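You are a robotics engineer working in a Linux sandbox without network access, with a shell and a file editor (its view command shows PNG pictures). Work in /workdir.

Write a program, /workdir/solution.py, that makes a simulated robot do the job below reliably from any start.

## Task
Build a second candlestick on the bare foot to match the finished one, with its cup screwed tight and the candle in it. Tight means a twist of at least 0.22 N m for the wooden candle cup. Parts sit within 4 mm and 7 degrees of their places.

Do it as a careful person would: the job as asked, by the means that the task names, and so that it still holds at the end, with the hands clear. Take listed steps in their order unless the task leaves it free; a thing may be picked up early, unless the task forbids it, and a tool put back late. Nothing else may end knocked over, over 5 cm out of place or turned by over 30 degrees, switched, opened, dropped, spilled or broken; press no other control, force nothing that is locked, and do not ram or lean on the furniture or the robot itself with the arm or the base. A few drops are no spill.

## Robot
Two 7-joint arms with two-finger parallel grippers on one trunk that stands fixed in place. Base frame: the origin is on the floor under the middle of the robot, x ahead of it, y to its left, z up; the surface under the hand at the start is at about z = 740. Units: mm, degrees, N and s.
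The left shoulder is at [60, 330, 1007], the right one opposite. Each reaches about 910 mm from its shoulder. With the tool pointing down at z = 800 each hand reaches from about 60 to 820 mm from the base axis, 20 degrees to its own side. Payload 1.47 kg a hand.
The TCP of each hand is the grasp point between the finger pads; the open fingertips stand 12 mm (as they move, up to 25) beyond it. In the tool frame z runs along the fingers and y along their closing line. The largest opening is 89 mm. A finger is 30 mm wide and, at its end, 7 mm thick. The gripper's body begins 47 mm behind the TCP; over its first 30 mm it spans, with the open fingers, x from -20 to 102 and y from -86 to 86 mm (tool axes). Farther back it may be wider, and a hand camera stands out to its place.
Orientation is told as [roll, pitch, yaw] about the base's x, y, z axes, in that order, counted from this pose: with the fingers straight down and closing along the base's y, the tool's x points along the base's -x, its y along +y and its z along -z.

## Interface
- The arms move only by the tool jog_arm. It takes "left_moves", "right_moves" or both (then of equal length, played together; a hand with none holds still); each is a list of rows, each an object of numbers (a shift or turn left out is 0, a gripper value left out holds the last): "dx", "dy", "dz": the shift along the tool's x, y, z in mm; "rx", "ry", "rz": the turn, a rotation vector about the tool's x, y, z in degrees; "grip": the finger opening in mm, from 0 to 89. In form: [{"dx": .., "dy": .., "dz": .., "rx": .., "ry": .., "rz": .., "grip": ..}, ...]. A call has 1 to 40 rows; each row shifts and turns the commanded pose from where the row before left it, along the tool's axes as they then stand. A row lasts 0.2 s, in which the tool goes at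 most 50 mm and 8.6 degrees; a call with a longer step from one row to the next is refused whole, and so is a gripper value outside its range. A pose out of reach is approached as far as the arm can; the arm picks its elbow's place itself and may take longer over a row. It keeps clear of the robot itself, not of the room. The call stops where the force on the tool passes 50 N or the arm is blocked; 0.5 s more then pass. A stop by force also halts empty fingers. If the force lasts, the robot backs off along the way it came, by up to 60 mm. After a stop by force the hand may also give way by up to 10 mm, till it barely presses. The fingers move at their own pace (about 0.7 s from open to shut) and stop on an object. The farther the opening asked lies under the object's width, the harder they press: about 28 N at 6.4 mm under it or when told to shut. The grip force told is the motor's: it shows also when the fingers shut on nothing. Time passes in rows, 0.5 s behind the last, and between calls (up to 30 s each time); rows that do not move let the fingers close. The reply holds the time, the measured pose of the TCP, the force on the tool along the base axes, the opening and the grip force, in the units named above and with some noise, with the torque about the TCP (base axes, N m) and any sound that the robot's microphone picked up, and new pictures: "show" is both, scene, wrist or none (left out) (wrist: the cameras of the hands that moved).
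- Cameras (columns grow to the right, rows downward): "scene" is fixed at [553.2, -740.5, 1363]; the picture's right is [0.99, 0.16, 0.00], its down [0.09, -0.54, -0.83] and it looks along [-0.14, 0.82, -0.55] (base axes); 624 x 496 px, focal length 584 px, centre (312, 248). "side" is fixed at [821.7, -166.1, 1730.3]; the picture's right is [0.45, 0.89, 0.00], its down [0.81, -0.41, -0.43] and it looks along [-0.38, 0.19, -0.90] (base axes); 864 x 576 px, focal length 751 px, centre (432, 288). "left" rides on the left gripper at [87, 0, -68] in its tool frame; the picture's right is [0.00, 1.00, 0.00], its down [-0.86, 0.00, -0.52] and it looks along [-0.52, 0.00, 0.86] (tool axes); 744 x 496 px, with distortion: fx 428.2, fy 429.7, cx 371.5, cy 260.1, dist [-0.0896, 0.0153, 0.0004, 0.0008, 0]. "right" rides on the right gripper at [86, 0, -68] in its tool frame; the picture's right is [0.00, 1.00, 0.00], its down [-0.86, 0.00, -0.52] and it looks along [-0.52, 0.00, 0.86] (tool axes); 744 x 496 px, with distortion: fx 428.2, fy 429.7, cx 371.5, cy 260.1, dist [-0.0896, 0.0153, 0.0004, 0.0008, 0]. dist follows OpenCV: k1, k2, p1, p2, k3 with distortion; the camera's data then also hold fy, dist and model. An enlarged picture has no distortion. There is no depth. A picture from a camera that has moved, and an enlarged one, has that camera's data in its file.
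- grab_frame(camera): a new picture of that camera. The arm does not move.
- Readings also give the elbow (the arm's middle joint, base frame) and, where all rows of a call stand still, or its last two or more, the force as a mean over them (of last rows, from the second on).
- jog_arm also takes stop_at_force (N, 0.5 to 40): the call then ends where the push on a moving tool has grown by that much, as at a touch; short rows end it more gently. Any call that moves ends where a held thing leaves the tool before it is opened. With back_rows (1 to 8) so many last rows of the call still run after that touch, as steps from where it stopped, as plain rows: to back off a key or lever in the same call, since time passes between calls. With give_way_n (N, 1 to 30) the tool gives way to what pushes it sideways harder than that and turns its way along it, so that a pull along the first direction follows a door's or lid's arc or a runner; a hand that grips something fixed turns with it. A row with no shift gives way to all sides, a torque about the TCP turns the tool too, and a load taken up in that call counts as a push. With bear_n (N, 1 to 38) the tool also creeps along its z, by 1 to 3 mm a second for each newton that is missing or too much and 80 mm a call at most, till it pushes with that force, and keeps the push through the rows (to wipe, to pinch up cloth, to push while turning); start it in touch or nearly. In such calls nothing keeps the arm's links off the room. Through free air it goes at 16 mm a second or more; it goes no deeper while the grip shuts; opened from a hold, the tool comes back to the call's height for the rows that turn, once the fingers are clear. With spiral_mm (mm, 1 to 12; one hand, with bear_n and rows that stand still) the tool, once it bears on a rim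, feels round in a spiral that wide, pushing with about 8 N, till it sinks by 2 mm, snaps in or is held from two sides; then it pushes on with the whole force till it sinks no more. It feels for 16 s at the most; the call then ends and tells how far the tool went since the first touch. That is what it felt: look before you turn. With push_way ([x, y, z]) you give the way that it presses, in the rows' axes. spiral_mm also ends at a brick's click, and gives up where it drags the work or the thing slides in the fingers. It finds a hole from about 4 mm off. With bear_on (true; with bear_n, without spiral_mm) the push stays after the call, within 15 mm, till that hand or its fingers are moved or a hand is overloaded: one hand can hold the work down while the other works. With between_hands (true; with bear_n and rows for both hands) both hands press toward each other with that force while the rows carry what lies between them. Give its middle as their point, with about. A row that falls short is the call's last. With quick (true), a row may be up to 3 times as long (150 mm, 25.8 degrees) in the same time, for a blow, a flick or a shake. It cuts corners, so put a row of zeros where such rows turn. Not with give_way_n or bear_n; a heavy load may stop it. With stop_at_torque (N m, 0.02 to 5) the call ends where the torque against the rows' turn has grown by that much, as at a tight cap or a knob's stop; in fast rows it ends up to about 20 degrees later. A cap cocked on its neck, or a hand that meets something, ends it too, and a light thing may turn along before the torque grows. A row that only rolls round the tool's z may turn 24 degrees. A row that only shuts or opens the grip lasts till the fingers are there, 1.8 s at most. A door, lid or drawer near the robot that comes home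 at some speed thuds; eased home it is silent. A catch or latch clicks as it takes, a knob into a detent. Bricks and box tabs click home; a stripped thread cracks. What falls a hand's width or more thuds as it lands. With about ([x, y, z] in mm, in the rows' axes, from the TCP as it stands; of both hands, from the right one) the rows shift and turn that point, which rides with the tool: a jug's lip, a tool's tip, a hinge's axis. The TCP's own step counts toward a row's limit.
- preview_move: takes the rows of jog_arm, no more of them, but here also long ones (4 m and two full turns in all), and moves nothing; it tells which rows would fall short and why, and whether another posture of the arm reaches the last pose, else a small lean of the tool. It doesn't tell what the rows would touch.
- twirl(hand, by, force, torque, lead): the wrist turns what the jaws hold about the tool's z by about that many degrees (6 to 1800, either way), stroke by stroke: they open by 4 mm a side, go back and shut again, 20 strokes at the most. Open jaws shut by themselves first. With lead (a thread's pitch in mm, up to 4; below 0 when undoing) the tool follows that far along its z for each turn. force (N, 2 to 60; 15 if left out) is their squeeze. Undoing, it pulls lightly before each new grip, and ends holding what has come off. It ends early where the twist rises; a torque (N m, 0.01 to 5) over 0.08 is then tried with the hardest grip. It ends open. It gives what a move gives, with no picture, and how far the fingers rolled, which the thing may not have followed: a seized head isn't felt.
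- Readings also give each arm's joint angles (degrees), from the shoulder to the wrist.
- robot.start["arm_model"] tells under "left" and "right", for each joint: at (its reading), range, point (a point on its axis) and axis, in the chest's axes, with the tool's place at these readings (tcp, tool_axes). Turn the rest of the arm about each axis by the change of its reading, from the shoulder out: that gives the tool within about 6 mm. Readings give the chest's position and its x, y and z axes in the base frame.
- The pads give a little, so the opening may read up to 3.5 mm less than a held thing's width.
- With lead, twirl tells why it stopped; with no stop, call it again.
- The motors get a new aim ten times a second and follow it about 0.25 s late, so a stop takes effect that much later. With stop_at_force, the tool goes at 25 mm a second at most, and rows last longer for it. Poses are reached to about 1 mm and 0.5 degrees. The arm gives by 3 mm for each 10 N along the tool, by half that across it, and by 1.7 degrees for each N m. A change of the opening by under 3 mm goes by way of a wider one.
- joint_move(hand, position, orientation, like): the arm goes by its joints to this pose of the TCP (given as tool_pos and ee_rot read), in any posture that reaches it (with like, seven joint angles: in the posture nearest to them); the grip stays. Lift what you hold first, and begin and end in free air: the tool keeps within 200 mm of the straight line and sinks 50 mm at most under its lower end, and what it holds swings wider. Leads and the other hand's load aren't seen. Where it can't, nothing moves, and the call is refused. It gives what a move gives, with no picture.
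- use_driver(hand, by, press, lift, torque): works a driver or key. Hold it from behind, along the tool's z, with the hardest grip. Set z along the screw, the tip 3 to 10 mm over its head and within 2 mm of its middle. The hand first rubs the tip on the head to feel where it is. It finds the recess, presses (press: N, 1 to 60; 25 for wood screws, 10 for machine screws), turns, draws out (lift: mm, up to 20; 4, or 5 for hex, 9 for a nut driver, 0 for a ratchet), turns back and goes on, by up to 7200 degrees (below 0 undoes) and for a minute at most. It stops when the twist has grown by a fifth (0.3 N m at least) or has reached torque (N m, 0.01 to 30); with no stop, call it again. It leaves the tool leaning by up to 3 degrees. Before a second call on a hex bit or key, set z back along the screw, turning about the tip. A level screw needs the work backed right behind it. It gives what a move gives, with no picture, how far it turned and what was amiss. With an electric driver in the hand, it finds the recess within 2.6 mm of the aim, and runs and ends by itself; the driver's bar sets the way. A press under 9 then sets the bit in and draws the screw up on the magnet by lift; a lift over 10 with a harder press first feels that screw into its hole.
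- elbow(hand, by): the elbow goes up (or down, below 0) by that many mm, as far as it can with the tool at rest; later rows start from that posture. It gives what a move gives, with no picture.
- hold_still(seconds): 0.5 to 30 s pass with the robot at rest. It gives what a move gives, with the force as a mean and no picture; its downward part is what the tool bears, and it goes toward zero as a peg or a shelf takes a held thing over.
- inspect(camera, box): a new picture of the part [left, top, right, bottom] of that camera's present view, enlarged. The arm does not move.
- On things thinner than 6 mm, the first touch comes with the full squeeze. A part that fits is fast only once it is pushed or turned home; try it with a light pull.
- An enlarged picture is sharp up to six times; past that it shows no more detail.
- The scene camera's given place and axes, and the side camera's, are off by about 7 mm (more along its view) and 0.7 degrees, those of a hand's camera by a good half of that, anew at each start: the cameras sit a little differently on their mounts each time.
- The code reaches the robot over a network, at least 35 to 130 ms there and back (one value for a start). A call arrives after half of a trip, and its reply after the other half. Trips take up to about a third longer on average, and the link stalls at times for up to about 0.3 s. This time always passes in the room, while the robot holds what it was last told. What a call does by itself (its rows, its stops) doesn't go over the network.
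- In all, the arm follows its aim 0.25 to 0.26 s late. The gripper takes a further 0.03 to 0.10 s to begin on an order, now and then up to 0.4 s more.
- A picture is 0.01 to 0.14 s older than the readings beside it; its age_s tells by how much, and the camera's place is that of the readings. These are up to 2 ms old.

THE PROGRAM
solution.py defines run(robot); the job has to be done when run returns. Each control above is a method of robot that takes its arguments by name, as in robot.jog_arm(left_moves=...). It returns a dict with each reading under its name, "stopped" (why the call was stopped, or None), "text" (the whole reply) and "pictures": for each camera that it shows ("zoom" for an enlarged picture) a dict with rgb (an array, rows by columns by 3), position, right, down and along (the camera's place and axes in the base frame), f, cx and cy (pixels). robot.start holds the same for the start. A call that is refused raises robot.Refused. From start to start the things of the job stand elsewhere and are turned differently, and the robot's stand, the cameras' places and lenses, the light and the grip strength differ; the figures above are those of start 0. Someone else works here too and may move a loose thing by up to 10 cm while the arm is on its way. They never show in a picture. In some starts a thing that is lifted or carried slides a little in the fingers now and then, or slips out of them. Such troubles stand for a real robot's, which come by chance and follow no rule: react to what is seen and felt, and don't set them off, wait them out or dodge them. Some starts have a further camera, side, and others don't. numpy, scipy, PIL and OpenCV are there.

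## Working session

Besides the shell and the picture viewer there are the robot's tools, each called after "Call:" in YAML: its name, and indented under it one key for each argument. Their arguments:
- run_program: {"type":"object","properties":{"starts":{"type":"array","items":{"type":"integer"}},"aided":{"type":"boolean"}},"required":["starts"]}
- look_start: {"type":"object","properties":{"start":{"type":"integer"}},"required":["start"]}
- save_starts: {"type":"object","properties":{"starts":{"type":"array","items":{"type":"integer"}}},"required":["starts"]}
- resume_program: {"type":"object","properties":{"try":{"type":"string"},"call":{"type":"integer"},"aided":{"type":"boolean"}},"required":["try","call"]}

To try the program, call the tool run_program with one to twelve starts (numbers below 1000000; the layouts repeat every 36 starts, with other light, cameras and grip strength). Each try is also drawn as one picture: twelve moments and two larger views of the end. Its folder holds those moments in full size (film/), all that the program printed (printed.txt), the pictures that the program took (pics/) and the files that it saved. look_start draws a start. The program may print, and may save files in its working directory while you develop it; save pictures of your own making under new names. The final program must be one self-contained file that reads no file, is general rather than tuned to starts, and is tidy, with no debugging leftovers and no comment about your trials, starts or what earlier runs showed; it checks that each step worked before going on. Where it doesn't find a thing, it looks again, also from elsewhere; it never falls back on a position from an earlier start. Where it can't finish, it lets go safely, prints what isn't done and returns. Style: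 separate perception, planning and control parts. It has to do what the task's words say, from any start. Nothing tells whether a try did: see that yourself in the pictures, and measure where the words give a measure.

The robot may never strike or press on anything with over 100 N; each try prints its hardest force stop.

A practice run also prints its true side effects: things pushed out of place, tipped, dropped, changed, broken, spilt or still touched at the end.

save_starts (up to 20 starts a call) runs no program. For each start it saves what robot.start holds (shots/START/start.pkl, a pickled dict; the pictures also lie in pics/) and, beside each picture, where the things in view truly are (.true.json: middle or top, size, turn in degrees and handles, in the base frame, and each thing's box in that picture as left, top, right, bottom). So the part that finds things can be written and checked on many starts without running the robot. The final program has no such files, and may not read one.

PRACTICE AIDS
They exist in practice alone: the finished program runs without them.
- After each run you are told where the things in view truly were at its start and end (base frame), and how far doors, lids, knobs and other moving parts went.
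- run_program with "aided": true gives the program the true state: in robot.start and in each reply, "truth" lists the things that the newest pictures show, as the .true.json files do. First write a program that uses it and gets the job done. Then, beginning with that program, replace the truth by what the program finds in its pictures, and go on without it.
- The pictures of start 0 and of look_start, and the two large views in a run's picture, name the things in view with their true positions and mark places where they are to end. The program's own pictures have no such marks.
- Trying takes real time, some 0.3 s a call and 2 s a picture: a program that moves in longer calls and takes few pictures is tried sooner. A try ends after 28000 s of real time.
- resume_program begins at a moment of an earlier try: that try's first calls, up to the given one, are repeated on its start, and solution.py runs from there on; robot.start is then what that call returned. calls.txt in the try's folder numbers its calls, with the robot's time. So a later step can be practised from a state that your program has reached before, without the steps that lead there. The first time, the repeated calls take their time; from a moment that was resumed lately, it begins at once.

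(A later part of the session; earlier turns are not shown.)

```bash
cd /workdir && cat src/d_scene.py
```

```text
# --------------------------------------------------------------------------------------
# Perception: the table and what is on it
# --------------------------------------------------------------------------------------

class Adjustment:
    """Finds the cameras' mounting errors and the things' places together, by least squares."""

    def __init__(self, cameras):
        self.columns = {camera: 6 * index + np.arange(6) for index, camera in enumerate(cameras)}
        self.spreads = np.concatenate([np.array([4.0, 4.0, 10.0, 0.008, 0.008, 0.008])
                                       * (0.6 if camera in HANDS else 1.0) for camera in cameras])
        self.guesses = np.zeros(len(self.spreads))
        self.mounts = {camera: np.zeros(6) for camera in cameras}
        self.equations = []
        self.solve()

    def add_place(self, position, spread):
        """Adds the two unknowns of a place on the table, and returns their columns."""
        self.guesses = np.r_[self.guesses, position[:2]]
        self.spreads = np.r_[self.spreads, spread, spread]
        self.values = np.r_[self.values, position[:2]]
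        self.covariance = linalg.block_diag(self.covariance, np.eye(2) * spread ** 2)
        return len(self.spreads) - 2 + np.arange(2)

    def tie(self, place, other, spread):
        """Notes that two places are likely the same."""
        self.equations.append((np.r_[place, other], np.hstack([np.eye(2), -np.eye(2)]) / spread, np.zeros(2)))

    def slopes(self, picture, point):
        """How a point moves in the camera's frame with its place and the camera's mount."""
        local = (point - picture.eye) @ picture.axes
        return local, np.hstack([picture.given_axes.T[:, :2], -np.eye(3), np.cross(np.eye(3), local)])

    def doubt(self, picture, place, point, least):
        """Three shifts, each as long as the point is likely to seem out of place that way."""
        columns = np.r_[place, self.columns[picture.camera]]
        slopes = picture.given_axes @ self.slopes(picture, point)[1]
        sizes, ways = np.linalg.eigh(slopes @ self.covariance[np.ix_(columns, columns)] @ slopes.T)
        return (ways * np.sqrt(sizes + least ** 2)).T

    def add_sighting(self, picture, place, offset, fit):
        """Notes where a picture shows the point that lies at an offset from a place."""
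        local, slopes = self.slopes(picture, fit.point)
        distance = np.linalg.norm(local)
        covariance = (picture.axes.T @ fit.covariance @ picture.axes + np.outer(local, local) * 0.008 ** 2
                      + np.eye(3) * (0.15 ** 2 + (0.0004 * distance) ** 2))
        weights = np.linalg.inv(np.linalg.cholesky(covariance)) * fit.support
        known = picture.given_axes.T @ (offset - picture.given_position)
        self.equations.append((np.r_[place, self.columns[picture.camera]], weights @ slopes,
                               weights @ (local - known)))

    def solve(self):
        """Solves again and again, each time trusting the equations that fit badly less."""
        trust = np.ones(len(self.equations))
        for _ in range(10):
            normal, pull = np.diag(self.spreads ** -2.0), self.guesses / self.spreads ** 2
            for weight, (columns, rows, values) in zip(trust, self.equations):
                normal[np.ix_(columns, columns)] += weight * rows.T @ rows
                pull[columns] += weight * rows.T @ values
            self.covariance = np.linalg.inv(normal)
            self.values = self.covariance @ pull
            trust = [1.0 / (1.0 + np.sum((rows @ self.values[columns] - values) ** 2) / 4.0)
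                     for columns, rows, values in self.equations]
        for camera, columns in self.columns.items():
            self.mounts[camera] = self.values[columns]


class Search:
    """Finds things on the table in a set of pictures taken from above."""

    PITCH = 3.0
    CORNER = np.array([120.0, -660.0])
    CELLS = (360, 440)

    def __init__(self, pictures):
        self.pictures = pictures
        self.grid = self.CORNER + self.PITCH * np.moveaxis(np.indices(self.CELLS), 0, -1)
        self.middle = np.linalg.norm(self.grid - (580.0, 0.0), axis=2) < 260.0
        self.table_tones = []
        tones, edginess = self.seen_from_above()
        bare = (np.ptp(tones, axis=2) < 0.17) & (np.abs(tones.mean(2)) < 0.5) & (edginess < 0.45)
        self.table = self.table_corners(bare)
        on_table = np.zeros(self.CELLS, np.uint8)
        cv2.fillConvexPoly(on_table, np.round((self.table - self.CORNER) / self.PITCH).astype(np.int32)[:, ::-1], 1)
        tones[on_table == 0] = np.median(tones[bare & self.middle], 0)
        coded = np.clip(200.0 + 100.0 * tones, 0, 255).astype(np.uint8)
        difference = coded - cv2.medianBlur(coded, 61).astype(float)
        oddness = np.tanh(np.hypot(difference.mean(2) / 25.0, np.ptp(difference, axis=2) / 7.0))
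        self.oddness = (0.25 + 0.75 * oddness) * edginess * ndimage.binary_erosion(on_table, iterations=6)

    def seen_from_above(self):
        """Maps of the table's plane: its tones against the table's own, and how full of edges it is."""
        points = np.dstack([self.grid, np.full(self.CELLS, TABLE_Z + 3.0)])
        layers, edges = [], 0.0
        for picture in self.pictures:
            pixels = picture.project(points)
            tones, shown = np.log(picture.sample(picture.colours, pixels) + 4.0), picture.shows(pixels)
            known = tones[shown & self.middle] if (shown & self.middle).any() else tones.reshape(-1, 3)
            self.table_tones.append(np.median(known[known.sum(1) >= np.median(known.sum(1))], 0))
            layers.append(np.where(shown[..., None], tones - self.table_tones[-1], np.inf))
            strongest = cv2.dilate(picture.edge_map.max(2).astype(np.float32), np.ones((3, 3)))
            edges = edges + picture.sample(strongest, pixels)[..., 0] * shown
        counts = np.isfinite(layers).sum(0, keepdims=True)
        tones = np.take_along_axis(np.sort(layers, 0), counts // 2, 0)[0]
        tones[counts[0] == 0] = -3.0
        return tones, edges / (counts[0, ..., 0] + 0.5)

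    def table_corners(self, bare):
        """The rectangle round the largest stretch of bare table, leaving out what juts from it."""
        labels, _ = ndimage.label(ndimage.binary_opening(bare, iterations=4))
        top = labels == np.argmax(np.bincount(labels[self.middle], weights=labels[self.middle] > 0))
        top = ndimage.binary_opening(ndimage.binary_fill_holes(top), iterations=16)
        middle, sizes, angle = cv2.minAreaRect(self.grid[top].astype(np.float32))
        return cv2.boxPoints((middle, tuple(np.add(sizes, 4.0 * self.PITCH)), angle))

    def spots(self, shape, count, taken):
        """The likeliest spots for a thing of this size, away from those already taken."""
        reach = int(shape.radius / self.PITCH)
        disc = cv2.getStructuringElement(cv2.MORPH_ELLIPSE, (2 * reach + 1,) * 2).astype(float)
        oddness = self.oddness.copy()
        for other, pose in taken:
            oddness[np.linalg.norm(self.grid - pose.middle(other)[:2], axis=2) < other.radius + 10.0] = 0.0
        merit = cv2.filter2D(oddness, -1, disc / disc.sum())
        for _ in range(count):
            cell = np.unravel_index(np.argmax(merit), self.CELLS)
            if merit[cell] > 0.05:
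                yield self.grid[cell]
            merit[np.linalg.norm(self.grid - self.grid[cell], axis=2) < max(shape.radius, 35.0)] = 0.0

    def match(self, shape, pose, play, others=()):
        """Slides a pose over the table to where the edges fit best; gives it with its merit."""
        steps = np.arange(-20.0, 21.0, 1.25)
        shifts = np.stack(np.meshgrid(steps, steps, indexing="ij"), -1)
        merits, weights = 0.0, 0.4
        for picture in self.pictures:
            if not picture.shows(picture.project(pose.base)):
                continue
            outline, pixels, across, visible = picture.edges(shape, pose, others)
            if visible < 0.5:
                continue
            slopes = np.stack([picture.project(outline.points + way) - pixels for way in np.eye(3)[:2]])
            moved = np.round(pixels + np.tensordot(shifts, slopes, 1)).astype(int)
            moved = np.clip(moved, 0, np.array(picture.usable.shape[::-1]) - 1)
            way = np.round(np.arctan2(across[:, 1], across[:, 0]) * 8.0 / math.pi).astype(int) % 8
            merit = picture.edge_map[moved[..., 1], moved[..., 0], way].mean(-1, dtype=np.float32)
            weight = visible * min(1.0, picture.pixels_per_mm(pose.base) / 0.8) ** 2
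            merit = ndimage.maximum_filter(merit, 2 * round(play / 1.25) + 1)
            merits, weights = merits + weight * ndimage.gaussian_filter(merit, play / 2.5), weights + weight
        merits = merits / weights + np.zeros(shifts.shape[:2])
        best = np.unravel_index(np.argmax(merits), merits.shape)
        return Pose(pose.base + np.r_[shifts[best], 0.0], pose.axis), merits[best]

    def sees(self, shape, pose, others):
        """Whether the part is clearly in just this pose."""
        seen, merit = self.match(shape, pose, 2.5, others)
        return (merit > shape.looks.least_merit + 0.1 and np.linalg.norm(seen.base - pose.base) < 5.0
                and self.has_colour(shape, seen))

    def tone(self, shape, pose):
        """How much lighter, redder and bluer than the table the thing is, as logarithms."""
        angles = np.arange(12) * math.pi / 6.0
        circle = np.c_[np.cos(angles), np.sin(angles), 0.0 * angles] @ pose.frame(np.zeros(3)).T
        points = pose.base + circle * 0.75 * shape.radius + pose.axis * np.average(shape.band, weights=(1, 3))
        tones = []
        for picture, table_tone in zip(self.pictures, self.table_tones):
            pixels = picture.project(points)
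            tones += list((np.log(picture.sample(picture.colours, pixels) + 4.0) - table_tone)[picture.shows(pixels)])
        red, green, blue = np.array(tones or [np.zeros(3)]).T
        return np.median([(red + green + blue) / 3.0, red - green, blue - green], 1)

    def has_colour(self, shape, pose):
        ranges = shape.looks.lighter, shape.looks.redder, shape.looks.bluer
        return all(low <= value <= high for value, (low, high) in zip(self.tone(shape, pose), ranges))

    def wick_evidence(self, pose):
        """Above zero where the candle's top shows the spot of a wick, below where it is plain."""
        top, evidence = pose.reversed(CANDLE).base, 0.0
        steps = np.array([step for step in itertools.product(range(-7, 8), repeat=2) if math.hypot(*step) < 7.5])
        plane = np.c_[steps, np.ones(len(steps))]
        for picture in self.pictures:
            facing = unit(picture.eye - top) @ pose.axis
            pixels = picture.project(top + steps @ pose.frame(picture.eye)[:, :2].T)
            if facing > 0.3 and picture.shows(pixels).all():
                tones = np.log(picture.sample(cv2.GaussianBlur(picture.colours, (0, 0), 0.6), pixels).mean(1) + 4.0)
                contrast = np.abs(tones - plane @ np.linalg.lstsq(plane, tones, rcond=None)[0]).max()
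                evidence += facing ** 2 * min(contrast / 0.045 - 1.0, 1.0)
        return evidence

    def find(self, shapes, known, play, may_lie=False):
        """Poses for as many of the shapes as can be found beside the known (shape, pose).

        Large things are looked for first. A part that is not clearly seen standing is looked
        for in more spots, and lying as well.
        """
        found = {}
        small = [shape for shape in shapes if shape.radius < 35.0]
        for group in filter(None, [[shape] for shape in shapes if shape not in small] + [small]):
            present = [*known, *found.items()]
            trials = []
            for spot, shape in itertools.product(self.spots(group[0], len(group) + 3, present), group):
                trials += self.trials(shape, spot, [(0.0, 0.0)], play)
            chosen = self.choose(trials, present)
            doubtful = [shape for shape in group if chosen.get(shape, (0.0,))[0] < shape.looks.least_merit + 0.22]
            settled = present + [(shape, pose) for shape, (_, pose) in chosen.items() if shape not in doubtful]
            for rank, spot in enumerate(self.spots(group[0], len(doubtful) + 8, settled)):
                for shape in doubtful:
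                    fallen = shape.fallen_ways() if may_lie and rank < len(doubtful) + 2 else []
                    trials += self.trials(shape, spot, [(0.0, 0.0), *fallen], play)
            found.update({shape: pose for shape, (_, pose) in self.choose(trials, present).items()})
        return found

    def trials(self, shape, spot, ways, play):
        """(merit, shape, pose) for those ways (tilt, heading) to rest near a spot that fit."""
        matches = [self.match(shape, Pose.resting(shape, spot, *way), play) for way in ways]
        return [(merit, shape, pose) for pose, merit in matches
                if merit > shape.looks.least_merit and self.has_colour(shape, pose)]

    @staticmethod
    def choose(trials, present):
        """The best trial for each shape, no two things in one place."""
        chosen, present = {}, list(present)
        for merit, shape, pose in sorted(trials, key=lambda trial: -trial[0]):
            if shape not in chosen and all(np.linalg.norm((pose.middle(shape) - its_pose.middle(other))[:2])
                                           > max(shape.radius, other.radius) + 5.0 for other, its_pose in present):
                chosen[shape] = merit, pose
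                present.append((shape, pose))
        return chosen


@dataclass
class Thing:
    """Something that rests on the table; its place is that of its middle."""
    shape: Shape
    place: np.ndarray
    tilt: float = 0.0
    heading: float = 0.0


class Scene:
    """What is known of the table and the things on it, kept up to date from pictures."""

    def __init__(self, cameras):
        self.adjustment = Adjustment(cameras)
        self.things = {}
        self.built = []
        self.stick, self.stick_is_lost = FOOT, False
        self.table = None

    def pose(self, name):
        thing = self.things[name]
        return Pose.resting(thing.shape, self.adjustment.values[thing.place], thing.tilt, thing.heading)

    def seat(self, part):
        return Pose(self.pose(FOOT.name).base + SEATS[part] * UP)

    def solids(self, without=()):
        """(shape, pose) of all that stands on the table."""
        solids = [(thing.shape, self.pose(name)) for name, thing in self.things.items() if name not in without]
        return solids + [(RING, self.seat(RING))] * (RING in self.built and RING.name not in without)

    def put(self, shape, pose, spread=4.0):
        """Notes a thing at a new place, or at its old one after it may have been nudged."""
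        old, middle = self.things.get(shape.name), pose.middle(shape)
        place = self.adjustment.add_place(middle, 4.0)
        if old and np.linalg.norm(self.adjustment.values[old.place] - middle[:2]) < 2.0 * spread:
            self.adjustment.tie(place, old.place, spread)
        tilt = min((0.0, *shape.tilts), key=lambda tilt: abs(tilt - angle_between(pose.axis, UP)))
        self.things[shape.name] = Thing(shape, place, tilt, math.degrees(math.atan2(pose.axis[1], pose.axis[0])))
        self.adjustment.solve()

    @contextlib.contextmanager
    def supposing(self, name, shift):
        """Lets a thing stand shifted for the time being."""
        known = self.adjustment.values.copy()
        self.adjustment.values[self.things[name].place] += shift[:2]
        yield
        self.adjustment.values = known

    def add_to_stick(self, part):
        self.built.append(part)
        self.things.pop(part.name, None)
        self.stick = self.things[FOOT.name].shape = candlestick(FOOT.name, self.built)

    def sight(self, picture, name, least_visible=0.3, in_front=()):
        """Fits a thing where it is expected, and notes the sighting if it is a good one."""
        thing, pose = self.things[name], self.pose(name)
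        slides = self.adjustment.doubt(picture, thing.place, pose.middle(thing.shape), 0.7)
        swings = [0.06 * UP] * (thing.tilt % 180.0 > 0)
        fit = fit_outline(picture, thing.shape, pose, slides, swings, [*self.solids([name]), *in_front])
        if fit.support > 0.5 and fit.visible > least_visible:
            offset = fit.point - fit.pose.middle(thing.shape) + pose.middle(thing.shape)[2] * UP
            self.adjustment.add_sighting(picture, thing.place, offset, fit)
            if swings:
                thing.heading = math.degrees(math.atan2(fit.pose.axis[1], fit.pose.axis[0]))
        return fit

    def first_survey(self, pictures):
        """Finds everything, adjusts the cameras by it, and then does so again more closely."""
        for play in (6.0, 2.5):
            search = Search(pictures)
            self.adjustment.equations.clear()
            self.things.clear()
            self.note(search.find([FOOT, FINISHED, TIN, *PARTS], [], play), pictures)
        self.table = search.table

    def survey(self, pictures, held, dropped):
        """Finds the stick and the loose parts anew; a dropped part may have landed on its seat."""
        search = Search(pictures)
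        for part in PARTS:
            self.things.pop(part.name, None)
        found = search.find([self.stick], self.solids([FOOT.name, RING.name]), 2.5)
        self.stick_is_lost = not found
        self.note(found, pictures)
        loose = [part for part in PARTS if part not in (held, *self.built)]
        found = search.find(loose, self.solids(), 2.5, may_lie=True)
        self.note(found, pictures)
        if CANDLE in found:
            pose = self.pose(CANDLE.name)
            self.put(CANDLE, max(pose, pose.reversed(CANDLE), key=search.wick_evidence), 0.3)
        if dropped in loose and dropped not in found and search.sees(dropped, self.seat(dropped), self.solids()):
            self.add_to_stick(dropped)

    def missing(self, held):
        """The things of the job whose places are not known."""
        return [shape for shape in (FOOT, FINISHED, *PARTS) if shape not in (held, *self.built)
                and (shape.name not in self.things or (shape is FOOT and self.stick_is_lost))]

    def note(self, found, pictures):
        for shape, pose in found.items():
            self.put(shape, pose)
        for picture, shape in itertools.product(pictures, found):
            if shape is not TIN and picture.shows(picture.project(self.pose(shape.name).base)):
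                self.sight(picture, shape.name)
        self.adjustment.solve()

    def posts(self, without=()):
        """Upright posts (x, y, radius, bottom, top) that cover the things and the wall behind them."""
        if FOOT.name not in self.things or FINISHED.name not in self.things:
            return [(650.0, 0.0, 520.0, TABLE_Z, TABLE_Z + FINISHED.height + 8.0)]
        posts = []
        for name, thing in self.things.items():
            shape, middle = thing.shape, self.pose(name).middle(thing.shape)
            if name == FOOT.name and self.stick_is_lost:
                sizes = [(160.0, shape.height)]
            elif name in without:
                sizes = []
            elif name in (FOOT.name, FINISHED.name):
                column = shape.profile[shape.profile[:, 0] > BORE, 1].max()
                sizes = [(shape.radius, BOSS_TOP if shape is not FOOT else DISC_TOP), (BOSS_RADIUS, column),
                         (ROD_RADIUS, shape.height + 4.0 * (column > ROD_TOP))]
            elif thing.tilt % 180.0:
                sizes = [(math.hypot(shape.radius, shape.height / 2.0), 2.0 * shape.radius)]
            else:
                sizes = [(shape.radius, shape.height)]
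            posts += [(*middle[:2], radius, TABLE_Z, TABLE_Z + top) for radius, top in sizes]
        sides = (self.table + np.roll(self.table, 1, 0)) / 2.0
        outward = unit(sides - self.table.mean(0))
        back = np.argmin(np.sum((sides - self.pose(FINISHED.name).base[:2]) * outward, 1))
        return posts + [(*(sides[back] + 5015.0 * outward[back]), 5000.0, 0.0, 3000.0)]

    def likely_posts(self):
        """Posts that cover the places to which someone may have moved things since the last look."""
        tallest = CANDLE if TIN.name in self.things else TIN
        posts = [(650.0, 0.0, 520.0, TABLE_Z, TABLE_Z + tallest.height)]
        if FOOT.name in self.things:
            posts.append((*self.pose(FOOT.name).base[:2], 130.0, TABLE_Z, TABLE_Z + self.stick.height))
        return posts

    def room_at(self, spots, without):
        """How far each spot is from the table's edge and from the things on it."""
        room = np.array([cv2.pointPolygonTest(self.table, tuple(spot), True) for spot in spots.tolist()])
        for x, y, radius, _, _ in self.posts(without):
            room = np.minimum(room, np.linalg.norm(spots - (x, y), axis=1) - radius)
        return room
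```

```bash
cd /workdir && cut -c1-220 026_start122/trace.txt | tail -40; ls 026_start122; ls runs | head; cat mk.sh; cat x_drop.py
```

```text
002_start1
004_start16
005_start16
006_start0
007_start0
008_start0
009_start0
010_start1
011_start1
012_start1
#!/bin/bash
# mk.sh final | dev [extra.py]
cd /workdir; S="src/a_head.py src/b_parts.py src/c_vision.py src/d_scene.py src/e_plan.py src/f_hand.py src/g_job.py"
if [ "$1" = final ]; then cat $S > solution.py; else cat $S devtail.py $2 > solution.py; fi
python -m py_compile solution.py && (python -m pyflakes solution.py 2>/dev/null | grep -v "redefinition\|imported but" ; wc -l solution.py)

def experiment(robot):
    job=Job(robot); S=job.scene; T=job.tactics; job.survey()
    def state(part):
        t=DEV.T[part.name]; return f"{t.get('tilt')}"
    def take(part,leans):
        pose=S.pose(part.name)
        for grasp,hand in itertools.product(list(T.grasps(part,leans)),job.hands.values()):
            src=T.on_table(hand.name,grasp,[pose])
            if src:
                job.pick_up(hand,Move(hand.name,grasp,src[0],src[0])); return hand
        raise Setback('no grasp')
    parts=[CUP,CANDLE,LONG_TWIST,BEAD,SHORT_TWIST]
    for part in parts:
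        try:
            if job.scene_is_stale: job.survey()
            if part.name not in S.things or S.things[part.name].tilt: continue
            hand=take(part,(0,40) if part is CUP else (40,)); hand.grasp=None; hand.grip(hand.opening+5); hand.call('hold_still',seconds=2.0); job.scene_is_stale=True
        except Setback as e:
            print('setup',part.name,e); job.scene_is_stale=True
        out=[part.name]
        for i in range(7):
            try:
                if job.scene_is_stale: job.survey()
                th=S.things.get(part.name); out.append(f'seen {th and th.tilt} true {state(part)};')
                if job.laden_hand: job.put_away(job.laden_hand); continue
                if not th: out.append(str(DEV.T[part.name]['centre'])); print(*out); return
                if not th.tilt: break
                move=T.fetching(part)
                if not move: out.append('NO MOVE'); break
                if move.grasp.width!=part.width: out.append('endwise')
                h=job.hands[move.hand]; job.pick_up(h,move); job.set_down(h,move.target); job.scene_is_stale=True
            except Setback as e: out.append(f'[{e}]'); job.scene_is_stale=True; T.failures.append(job.last_goal)
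        print(*out)cut: 026_start122/trace.txt: No such file or directory
ls: cannot access '026_start122': No such file or directory
```

```bash
cd /workdir && cut -c1-260 runs/026_start122/trace.txt | tail -40; ls runs/026_start122; grep -n -i "refus" runs/026_start122/calls.txt | head; cat devtail.py
```

```text
 419  623.3 SURVEYED [] foot[0.2 1. ] finish[0.3 0.9] tin[-1.2  0.2] ring[0.4 1.3] cup[0.4 0.6] long t[-0.1  1.1] bell[0.1 1.3] collar[0.8 0.5] candle[-0.7  0.6] bead[0.3 2.1] short [0.3 0.7]/tilt90
 419  623.3 APPROACH short twist left lean 30 heading 0.0 [587.1  35.8 760.3] [  47.1   31.8  -35.    96.8 -130.7  -35.8  -53.8]
 420  652.9    l grip64  [ 324.2  452.8 1093.7] op 63.6 F [ 0.2 -0.6 -0.7] Tz 0.03 J7 -118.8  
 421  654.5    l joint  [ 560.   531.4 1143.2] op 63.6 F [ 0.2 -0.7 -1.3] Tz 0.01 J7 -97.3  
 422  656.1    l joint  [ 726.1  267.7 1099.1] op 63.6 F [ 0.8  0.4 -0.3] Tz 0.0 J7 -75.2  
 423  657.8    l joint  [564.1  53.5 876.5] op 63.6 F [-0.6  0.   0.6] Tz -0.01 J7 -54.7  
 424  660.8    l jog3 {'stop_at_forc': 8.0} [566.1  52.8 823.2] op 63.6 F [ 0.6  0.  -0.5] Tz -0.01 J7 -63.2  
 426  661.8    pic left
 426  661.8   FIT short twist sup 0.92 vis 1.00 shift [-0.5 -0.9  0.5] swing 0.3 seen [571.8  46.9 760.8] true [572.0, 47.0, 759.0] tilt 90 yaw 51.0
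 426  661.8   CONFIRM short twist err [ 0.3 -0.4] true [572.0, 47.0, 759.0] tilt 90 yaw 51.0
 427  664.7    l jog2 {'stop_at_forc': 8.0} [563.7  53.  777.8] op 63.6 F [ 0.  -0.1  0.1] Tz 0.0 J7 -74.8  
 429  665.7    pic left
 429  665.7   FIT short twist sup 0.98 vis 1.00 shift [-0.6  0.3  0.5] swing 0.1 seen [571.7  46.9 760.8] true [572.0, 47.0, 759.0] tilt 90 yaw 51.0
 429  665.7   CONFIRM short twist err [ 0.2 -0.4] true [572.0, 47.0, 759.0] tilt 90 yaw 51.0
 430  666.9    l jog1 {'stop_at_forc': 6.0} [565.6  52.8 776. ] op 63.6 F [ 0.1  0.  -0.3] Tz 0.01 J7 -74.8  
 431  667.6    l jog1 {'stop_at_forc': 6.0} [564.5  52.2 776. ] op 63.6 F [-0.1 -0.2 -0.5] Tz 0.02 J7 -75.8  
 432  668.3    l jog1 {'stop_at_forc': 6.0} [565.1  52.9 778. ] op 63.6 F [0.2 0.1 0.6] Tz 0.0 J7 -74.4  
 433  669.1    l jog1 {'stop_at_forc': 6.0} [564.9  52.6 776.8] op 63.6 F [-0.6 -0.8 -0.6] Tz -0.04 J7 -74.5  
 434  670.7    l grip0  [564.5  52.8 776.9] op 41.3 F [-0.2  0.6 -0.3] Tz -0.04 J7 -75.1  
 435  672.5    l jog6  [566.2  53.3 875. ] op 41.3 F [-0.5 -0.5  0. ] Tz 0.0 J7 -55.4 lvl 118.3 
 435  672.5 SET DOWN short twist [540. 210. 740.] [0. 0. 1.]
 435  672.5 SETBACK joint_move was refused: it found no way there; nothing moved
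 435  672.5 SURVEY
 436  673.3    r grip89  [ 323.9 -453.2 1093.8] op 88.8 F [-0.2  0.3  0.4] Tz -0.01 J7 -118.7  
 436  673.3 SETBACK joint_move was refused: it found no way there; nothing moved
 436  673.3 SURVEY
 437  674.1    r grip89  [ 323.9 -453.2 1093.8] op 88.8 F [ 0.2 -0.2  0. ] Tz -0.02 J7 -118.7  
 437  674.1 SETBACK joint_move was refused: it found no way there; nothing moved
 437  674.1 SURVEY
 438  674.9    r grip89  [ 323.9 -453.2 1093.8] op 88.8 F [-0.5 -0.3  0.5] Tz 0.0 J7 -118.7  
 438  674.9 SETBACK joint_move was refused: it found no way there; nothing moved
 438  674.9 SURVEY
 439  675.8    r grip89  [ 323.9 -453.2 1093.8] op 88.8 F [ 0.1 -0.3 -0.4] Tz 0.02 J7 -118.7  
 439  675.8 SETBACK joint_move was refused: it found no way there; nothing moved
 439  675.8 SURVEY
 440  676.5    r grip89  [ 323.9 -453.2 1093.8] op 88.8 F [ 0.  -0.3  0.1] Tz 0.02 J7 -118.7  
 440  676.5 SETBACK joint_move was refused: it found no way there; nothing moved
 440  676.5 SURVEY
 441  677.4    r grip89  [ 323.9 -453.2 1093.8] op 88.8 F [-0.6  0.3  0.1] Tz 0.04 J7 -118.7  
 441  677.4 SETBACK joint_move was refused: it found no way there; nothing moved
calls.txt
film
film.png
log.pkl
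pics
printed.txt
solution.py
trace.txt


# ---------------- development tracing (not part of the final program) ----------------
import pickle, time, traceback
np.set_printoptions(precision=1, suppress=True, linewidth=200)
NM={'candlestick foot':FOOT,'boxwood ring':RING,'turned bell':BELL,'long twist':LONG_TWIST,'wooden bead':BEAD,'short twist':SHORT_TWIST,'wooden collar':COLLAR,'small pillar candle':CANDLE,'wooden candle cup':CUP,'finished candlestick':FINISHED,'wood stain tin':TIN}
class DEV: log=[]; T={}; lines=[]; n=0; job=None; t=0.0
def tr(*a): DEV.lines.append(f'{DEV.n:4d} {DEV.t:6.1f} '+' '.join(str(x) for x in a))
def strip(r): return {k:({c:{a:b for a,b in d.items() if a!='rgb'} for c,d in v.items()} if k=='pictures' else v) for k,v in r.items()}
def take_truth(r):
    for t in r.get('truth') or []:
        if t['name'] in NM: DEV.T[NM[t['name']].name]=t
def true_of(name):
    t=DEV.T.get(name); return f"true {t['centre']} tilt {t.get('tilt')} yaw {t.get('yaw')}" if t else ''
def err_of(name):
    t=DEV.T.get(name); S=DEV.job.scene
    return (S.pose(name).middle(S.things[name].shape)[:2]-t['centre'][:2]) if t and name in S.things else None
def wrap(cls,name,before=None,after=None):
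    f=cls.__dict__[name]; static=isinstance(f,staticmethod); g=f.__func__ if static else f
    def w(*a,**k):
        if before: before(*a,**k)
        r=g(*a,**k)
        if after: after(r,*a,**k)
        return r
    setattr(cls,name,staticmethod(w) if static else w)
def after_call(r,link,control,**k):
    DEV.n+=1; DEV.t=r.get('t',DEV.t); DEV.log.append((control,k,strip(r))); take_truth(r)
    h=k.get('hand') or next((h for h in HANDS if h+'_moves' in k),None)
    if not h:
        if control=='grab_frame': tr('   pic',k['camera'])
        return
    H=DEV.job.hands[h]; rows=k.get(h+'_moves')
    what=control[:5] if rows is None else (f"grip{rows[0]['grip']:.0f}" if 'grip' in rows[0] else f"rz{sum(x['rz'] for x in rows):.0f}" if list(rows[0])==['rz'] else f'jog{len(rows)}')
    o={a[:12]:b for a,b in k.items() if a in('stop_at_force','bear_n','spiral_mm','stop_at_torque')}
    snd=[l for l in r['text'].split('\n') if 'sound' in l.lower() or 'heard' in l.lower()]
    tr('  ',h[0],what,o or '',H.position,'op',H.opening,'F',H.reading('contact_force'),'Tz',H.reading('ft_torque')[2],'J7',H.posture[6],f'lvl {H.load_pose.base[2]-740:.1f}' if H.grasp else '',(r['stopped'] or '')[:75],*snd)
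wrap(Link,'call',after=after_call)
wrap(Job,'__init__',after=lambda r,j,robot:(setattr(DEV,'job',j),take_truth(robot.start)))
wrap(Job,'survey',lambda j:tr('SURVEY'),lambda r,j:tr('SURVEYED',[p.name for p in j.scene.built],*(f'{n[:6]}{err_of(n) if err_of(n) is not None else j.scene.pose(n).base[:2]}'+(f'/tilt{t.tilt}' if t.tilt else '') for n,t in j.scene.things.items())))
wrap(Job,'approach',lambda j,h,g,s:tr('APPROACH',g.shape.name,h.name,'lean %.0f'%angle_between(g.tool_pose(s.pose,s.heading)[1][:,2],-UP),'heading',s.heading,s.pose.base,s.top))
wrap(Job,'mount',lambda j,h,s:tr('MOUNT',h.grasp.shape.name,'heading',s.heading,s.top))
wrap(Job,'set_down',lambda j,h,s:tr('SET DOWN',h.grasp.shape.name,s.pose.base,s.pose.axis))
wrap(Job,'screw_cup',lambda j:tr('SCREW'))
wrap(Job,'confirm',after=lambda r,j,p,n,*a:tr('  CONFIRM',n,'err',err_of(n),true_of(n)))
_fit=fit_outline; _held=held_pose; DEV.quiet=False
def fit_outline(picture,shape,pose,slides,swings=(),others=()):
    f=_fit(picture,shape,pose,slides,swings,others)
    if DEV.job and not DEV.job.scene_is_stale and not DEV.quiet:
        tr('  FIT',shape.name,'sup %.2f vis %.2f'%(f.support,f.visible),'shift',f.pose.base-pose.base,'swing %.1f'%angle_between(f.pose.axis,pose.axis),*(('seen',f.pose.middle(shape),true_of(shape.name)) if shape.name!='foot' else ()))
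    return f
def held_pose(picture,shape,expected,across):
    DEV.quiet=True; q=_held(picture,shape,expected,across); DEV.quiet=False
    tr('  HOLD',shape.name,'expected',expected.middle(shape),'seen',q.middle(shape),'swing %.1f'%angle_between(q.axis,expected.axis),true_of(shape.name)); return q
_Setback_init=Setback.__init__
def _init(s,*a): _Setback_init(s,*a); tr('SETBACK',*a)
Setback.__init__=_init
_run=run
def run(robot):
    t0=time.process_time()
    try: (globals().get('experiment') or _run)(robot)
    except Exception: print(traceback.format_exc()[-1500:]); tr(traceback.format_exc())
    finally:
        open('trace.txt','w').write('\n'.join(DEV.lines)+'\n'); pickle.dump((strip(robot.start),DEV.log),open('log.pkl','wb'))
        print('END t',DEV.t,'calls',DEV.n,'cpu',round(time.process_time()-t0),'left',DEV.job and DEV.job.remaining())
wrap(Job,'stop_safely',lambda j:(tr('STOP',traceback.format_exc()),print(traceback.format_exc()[-700:])))
```

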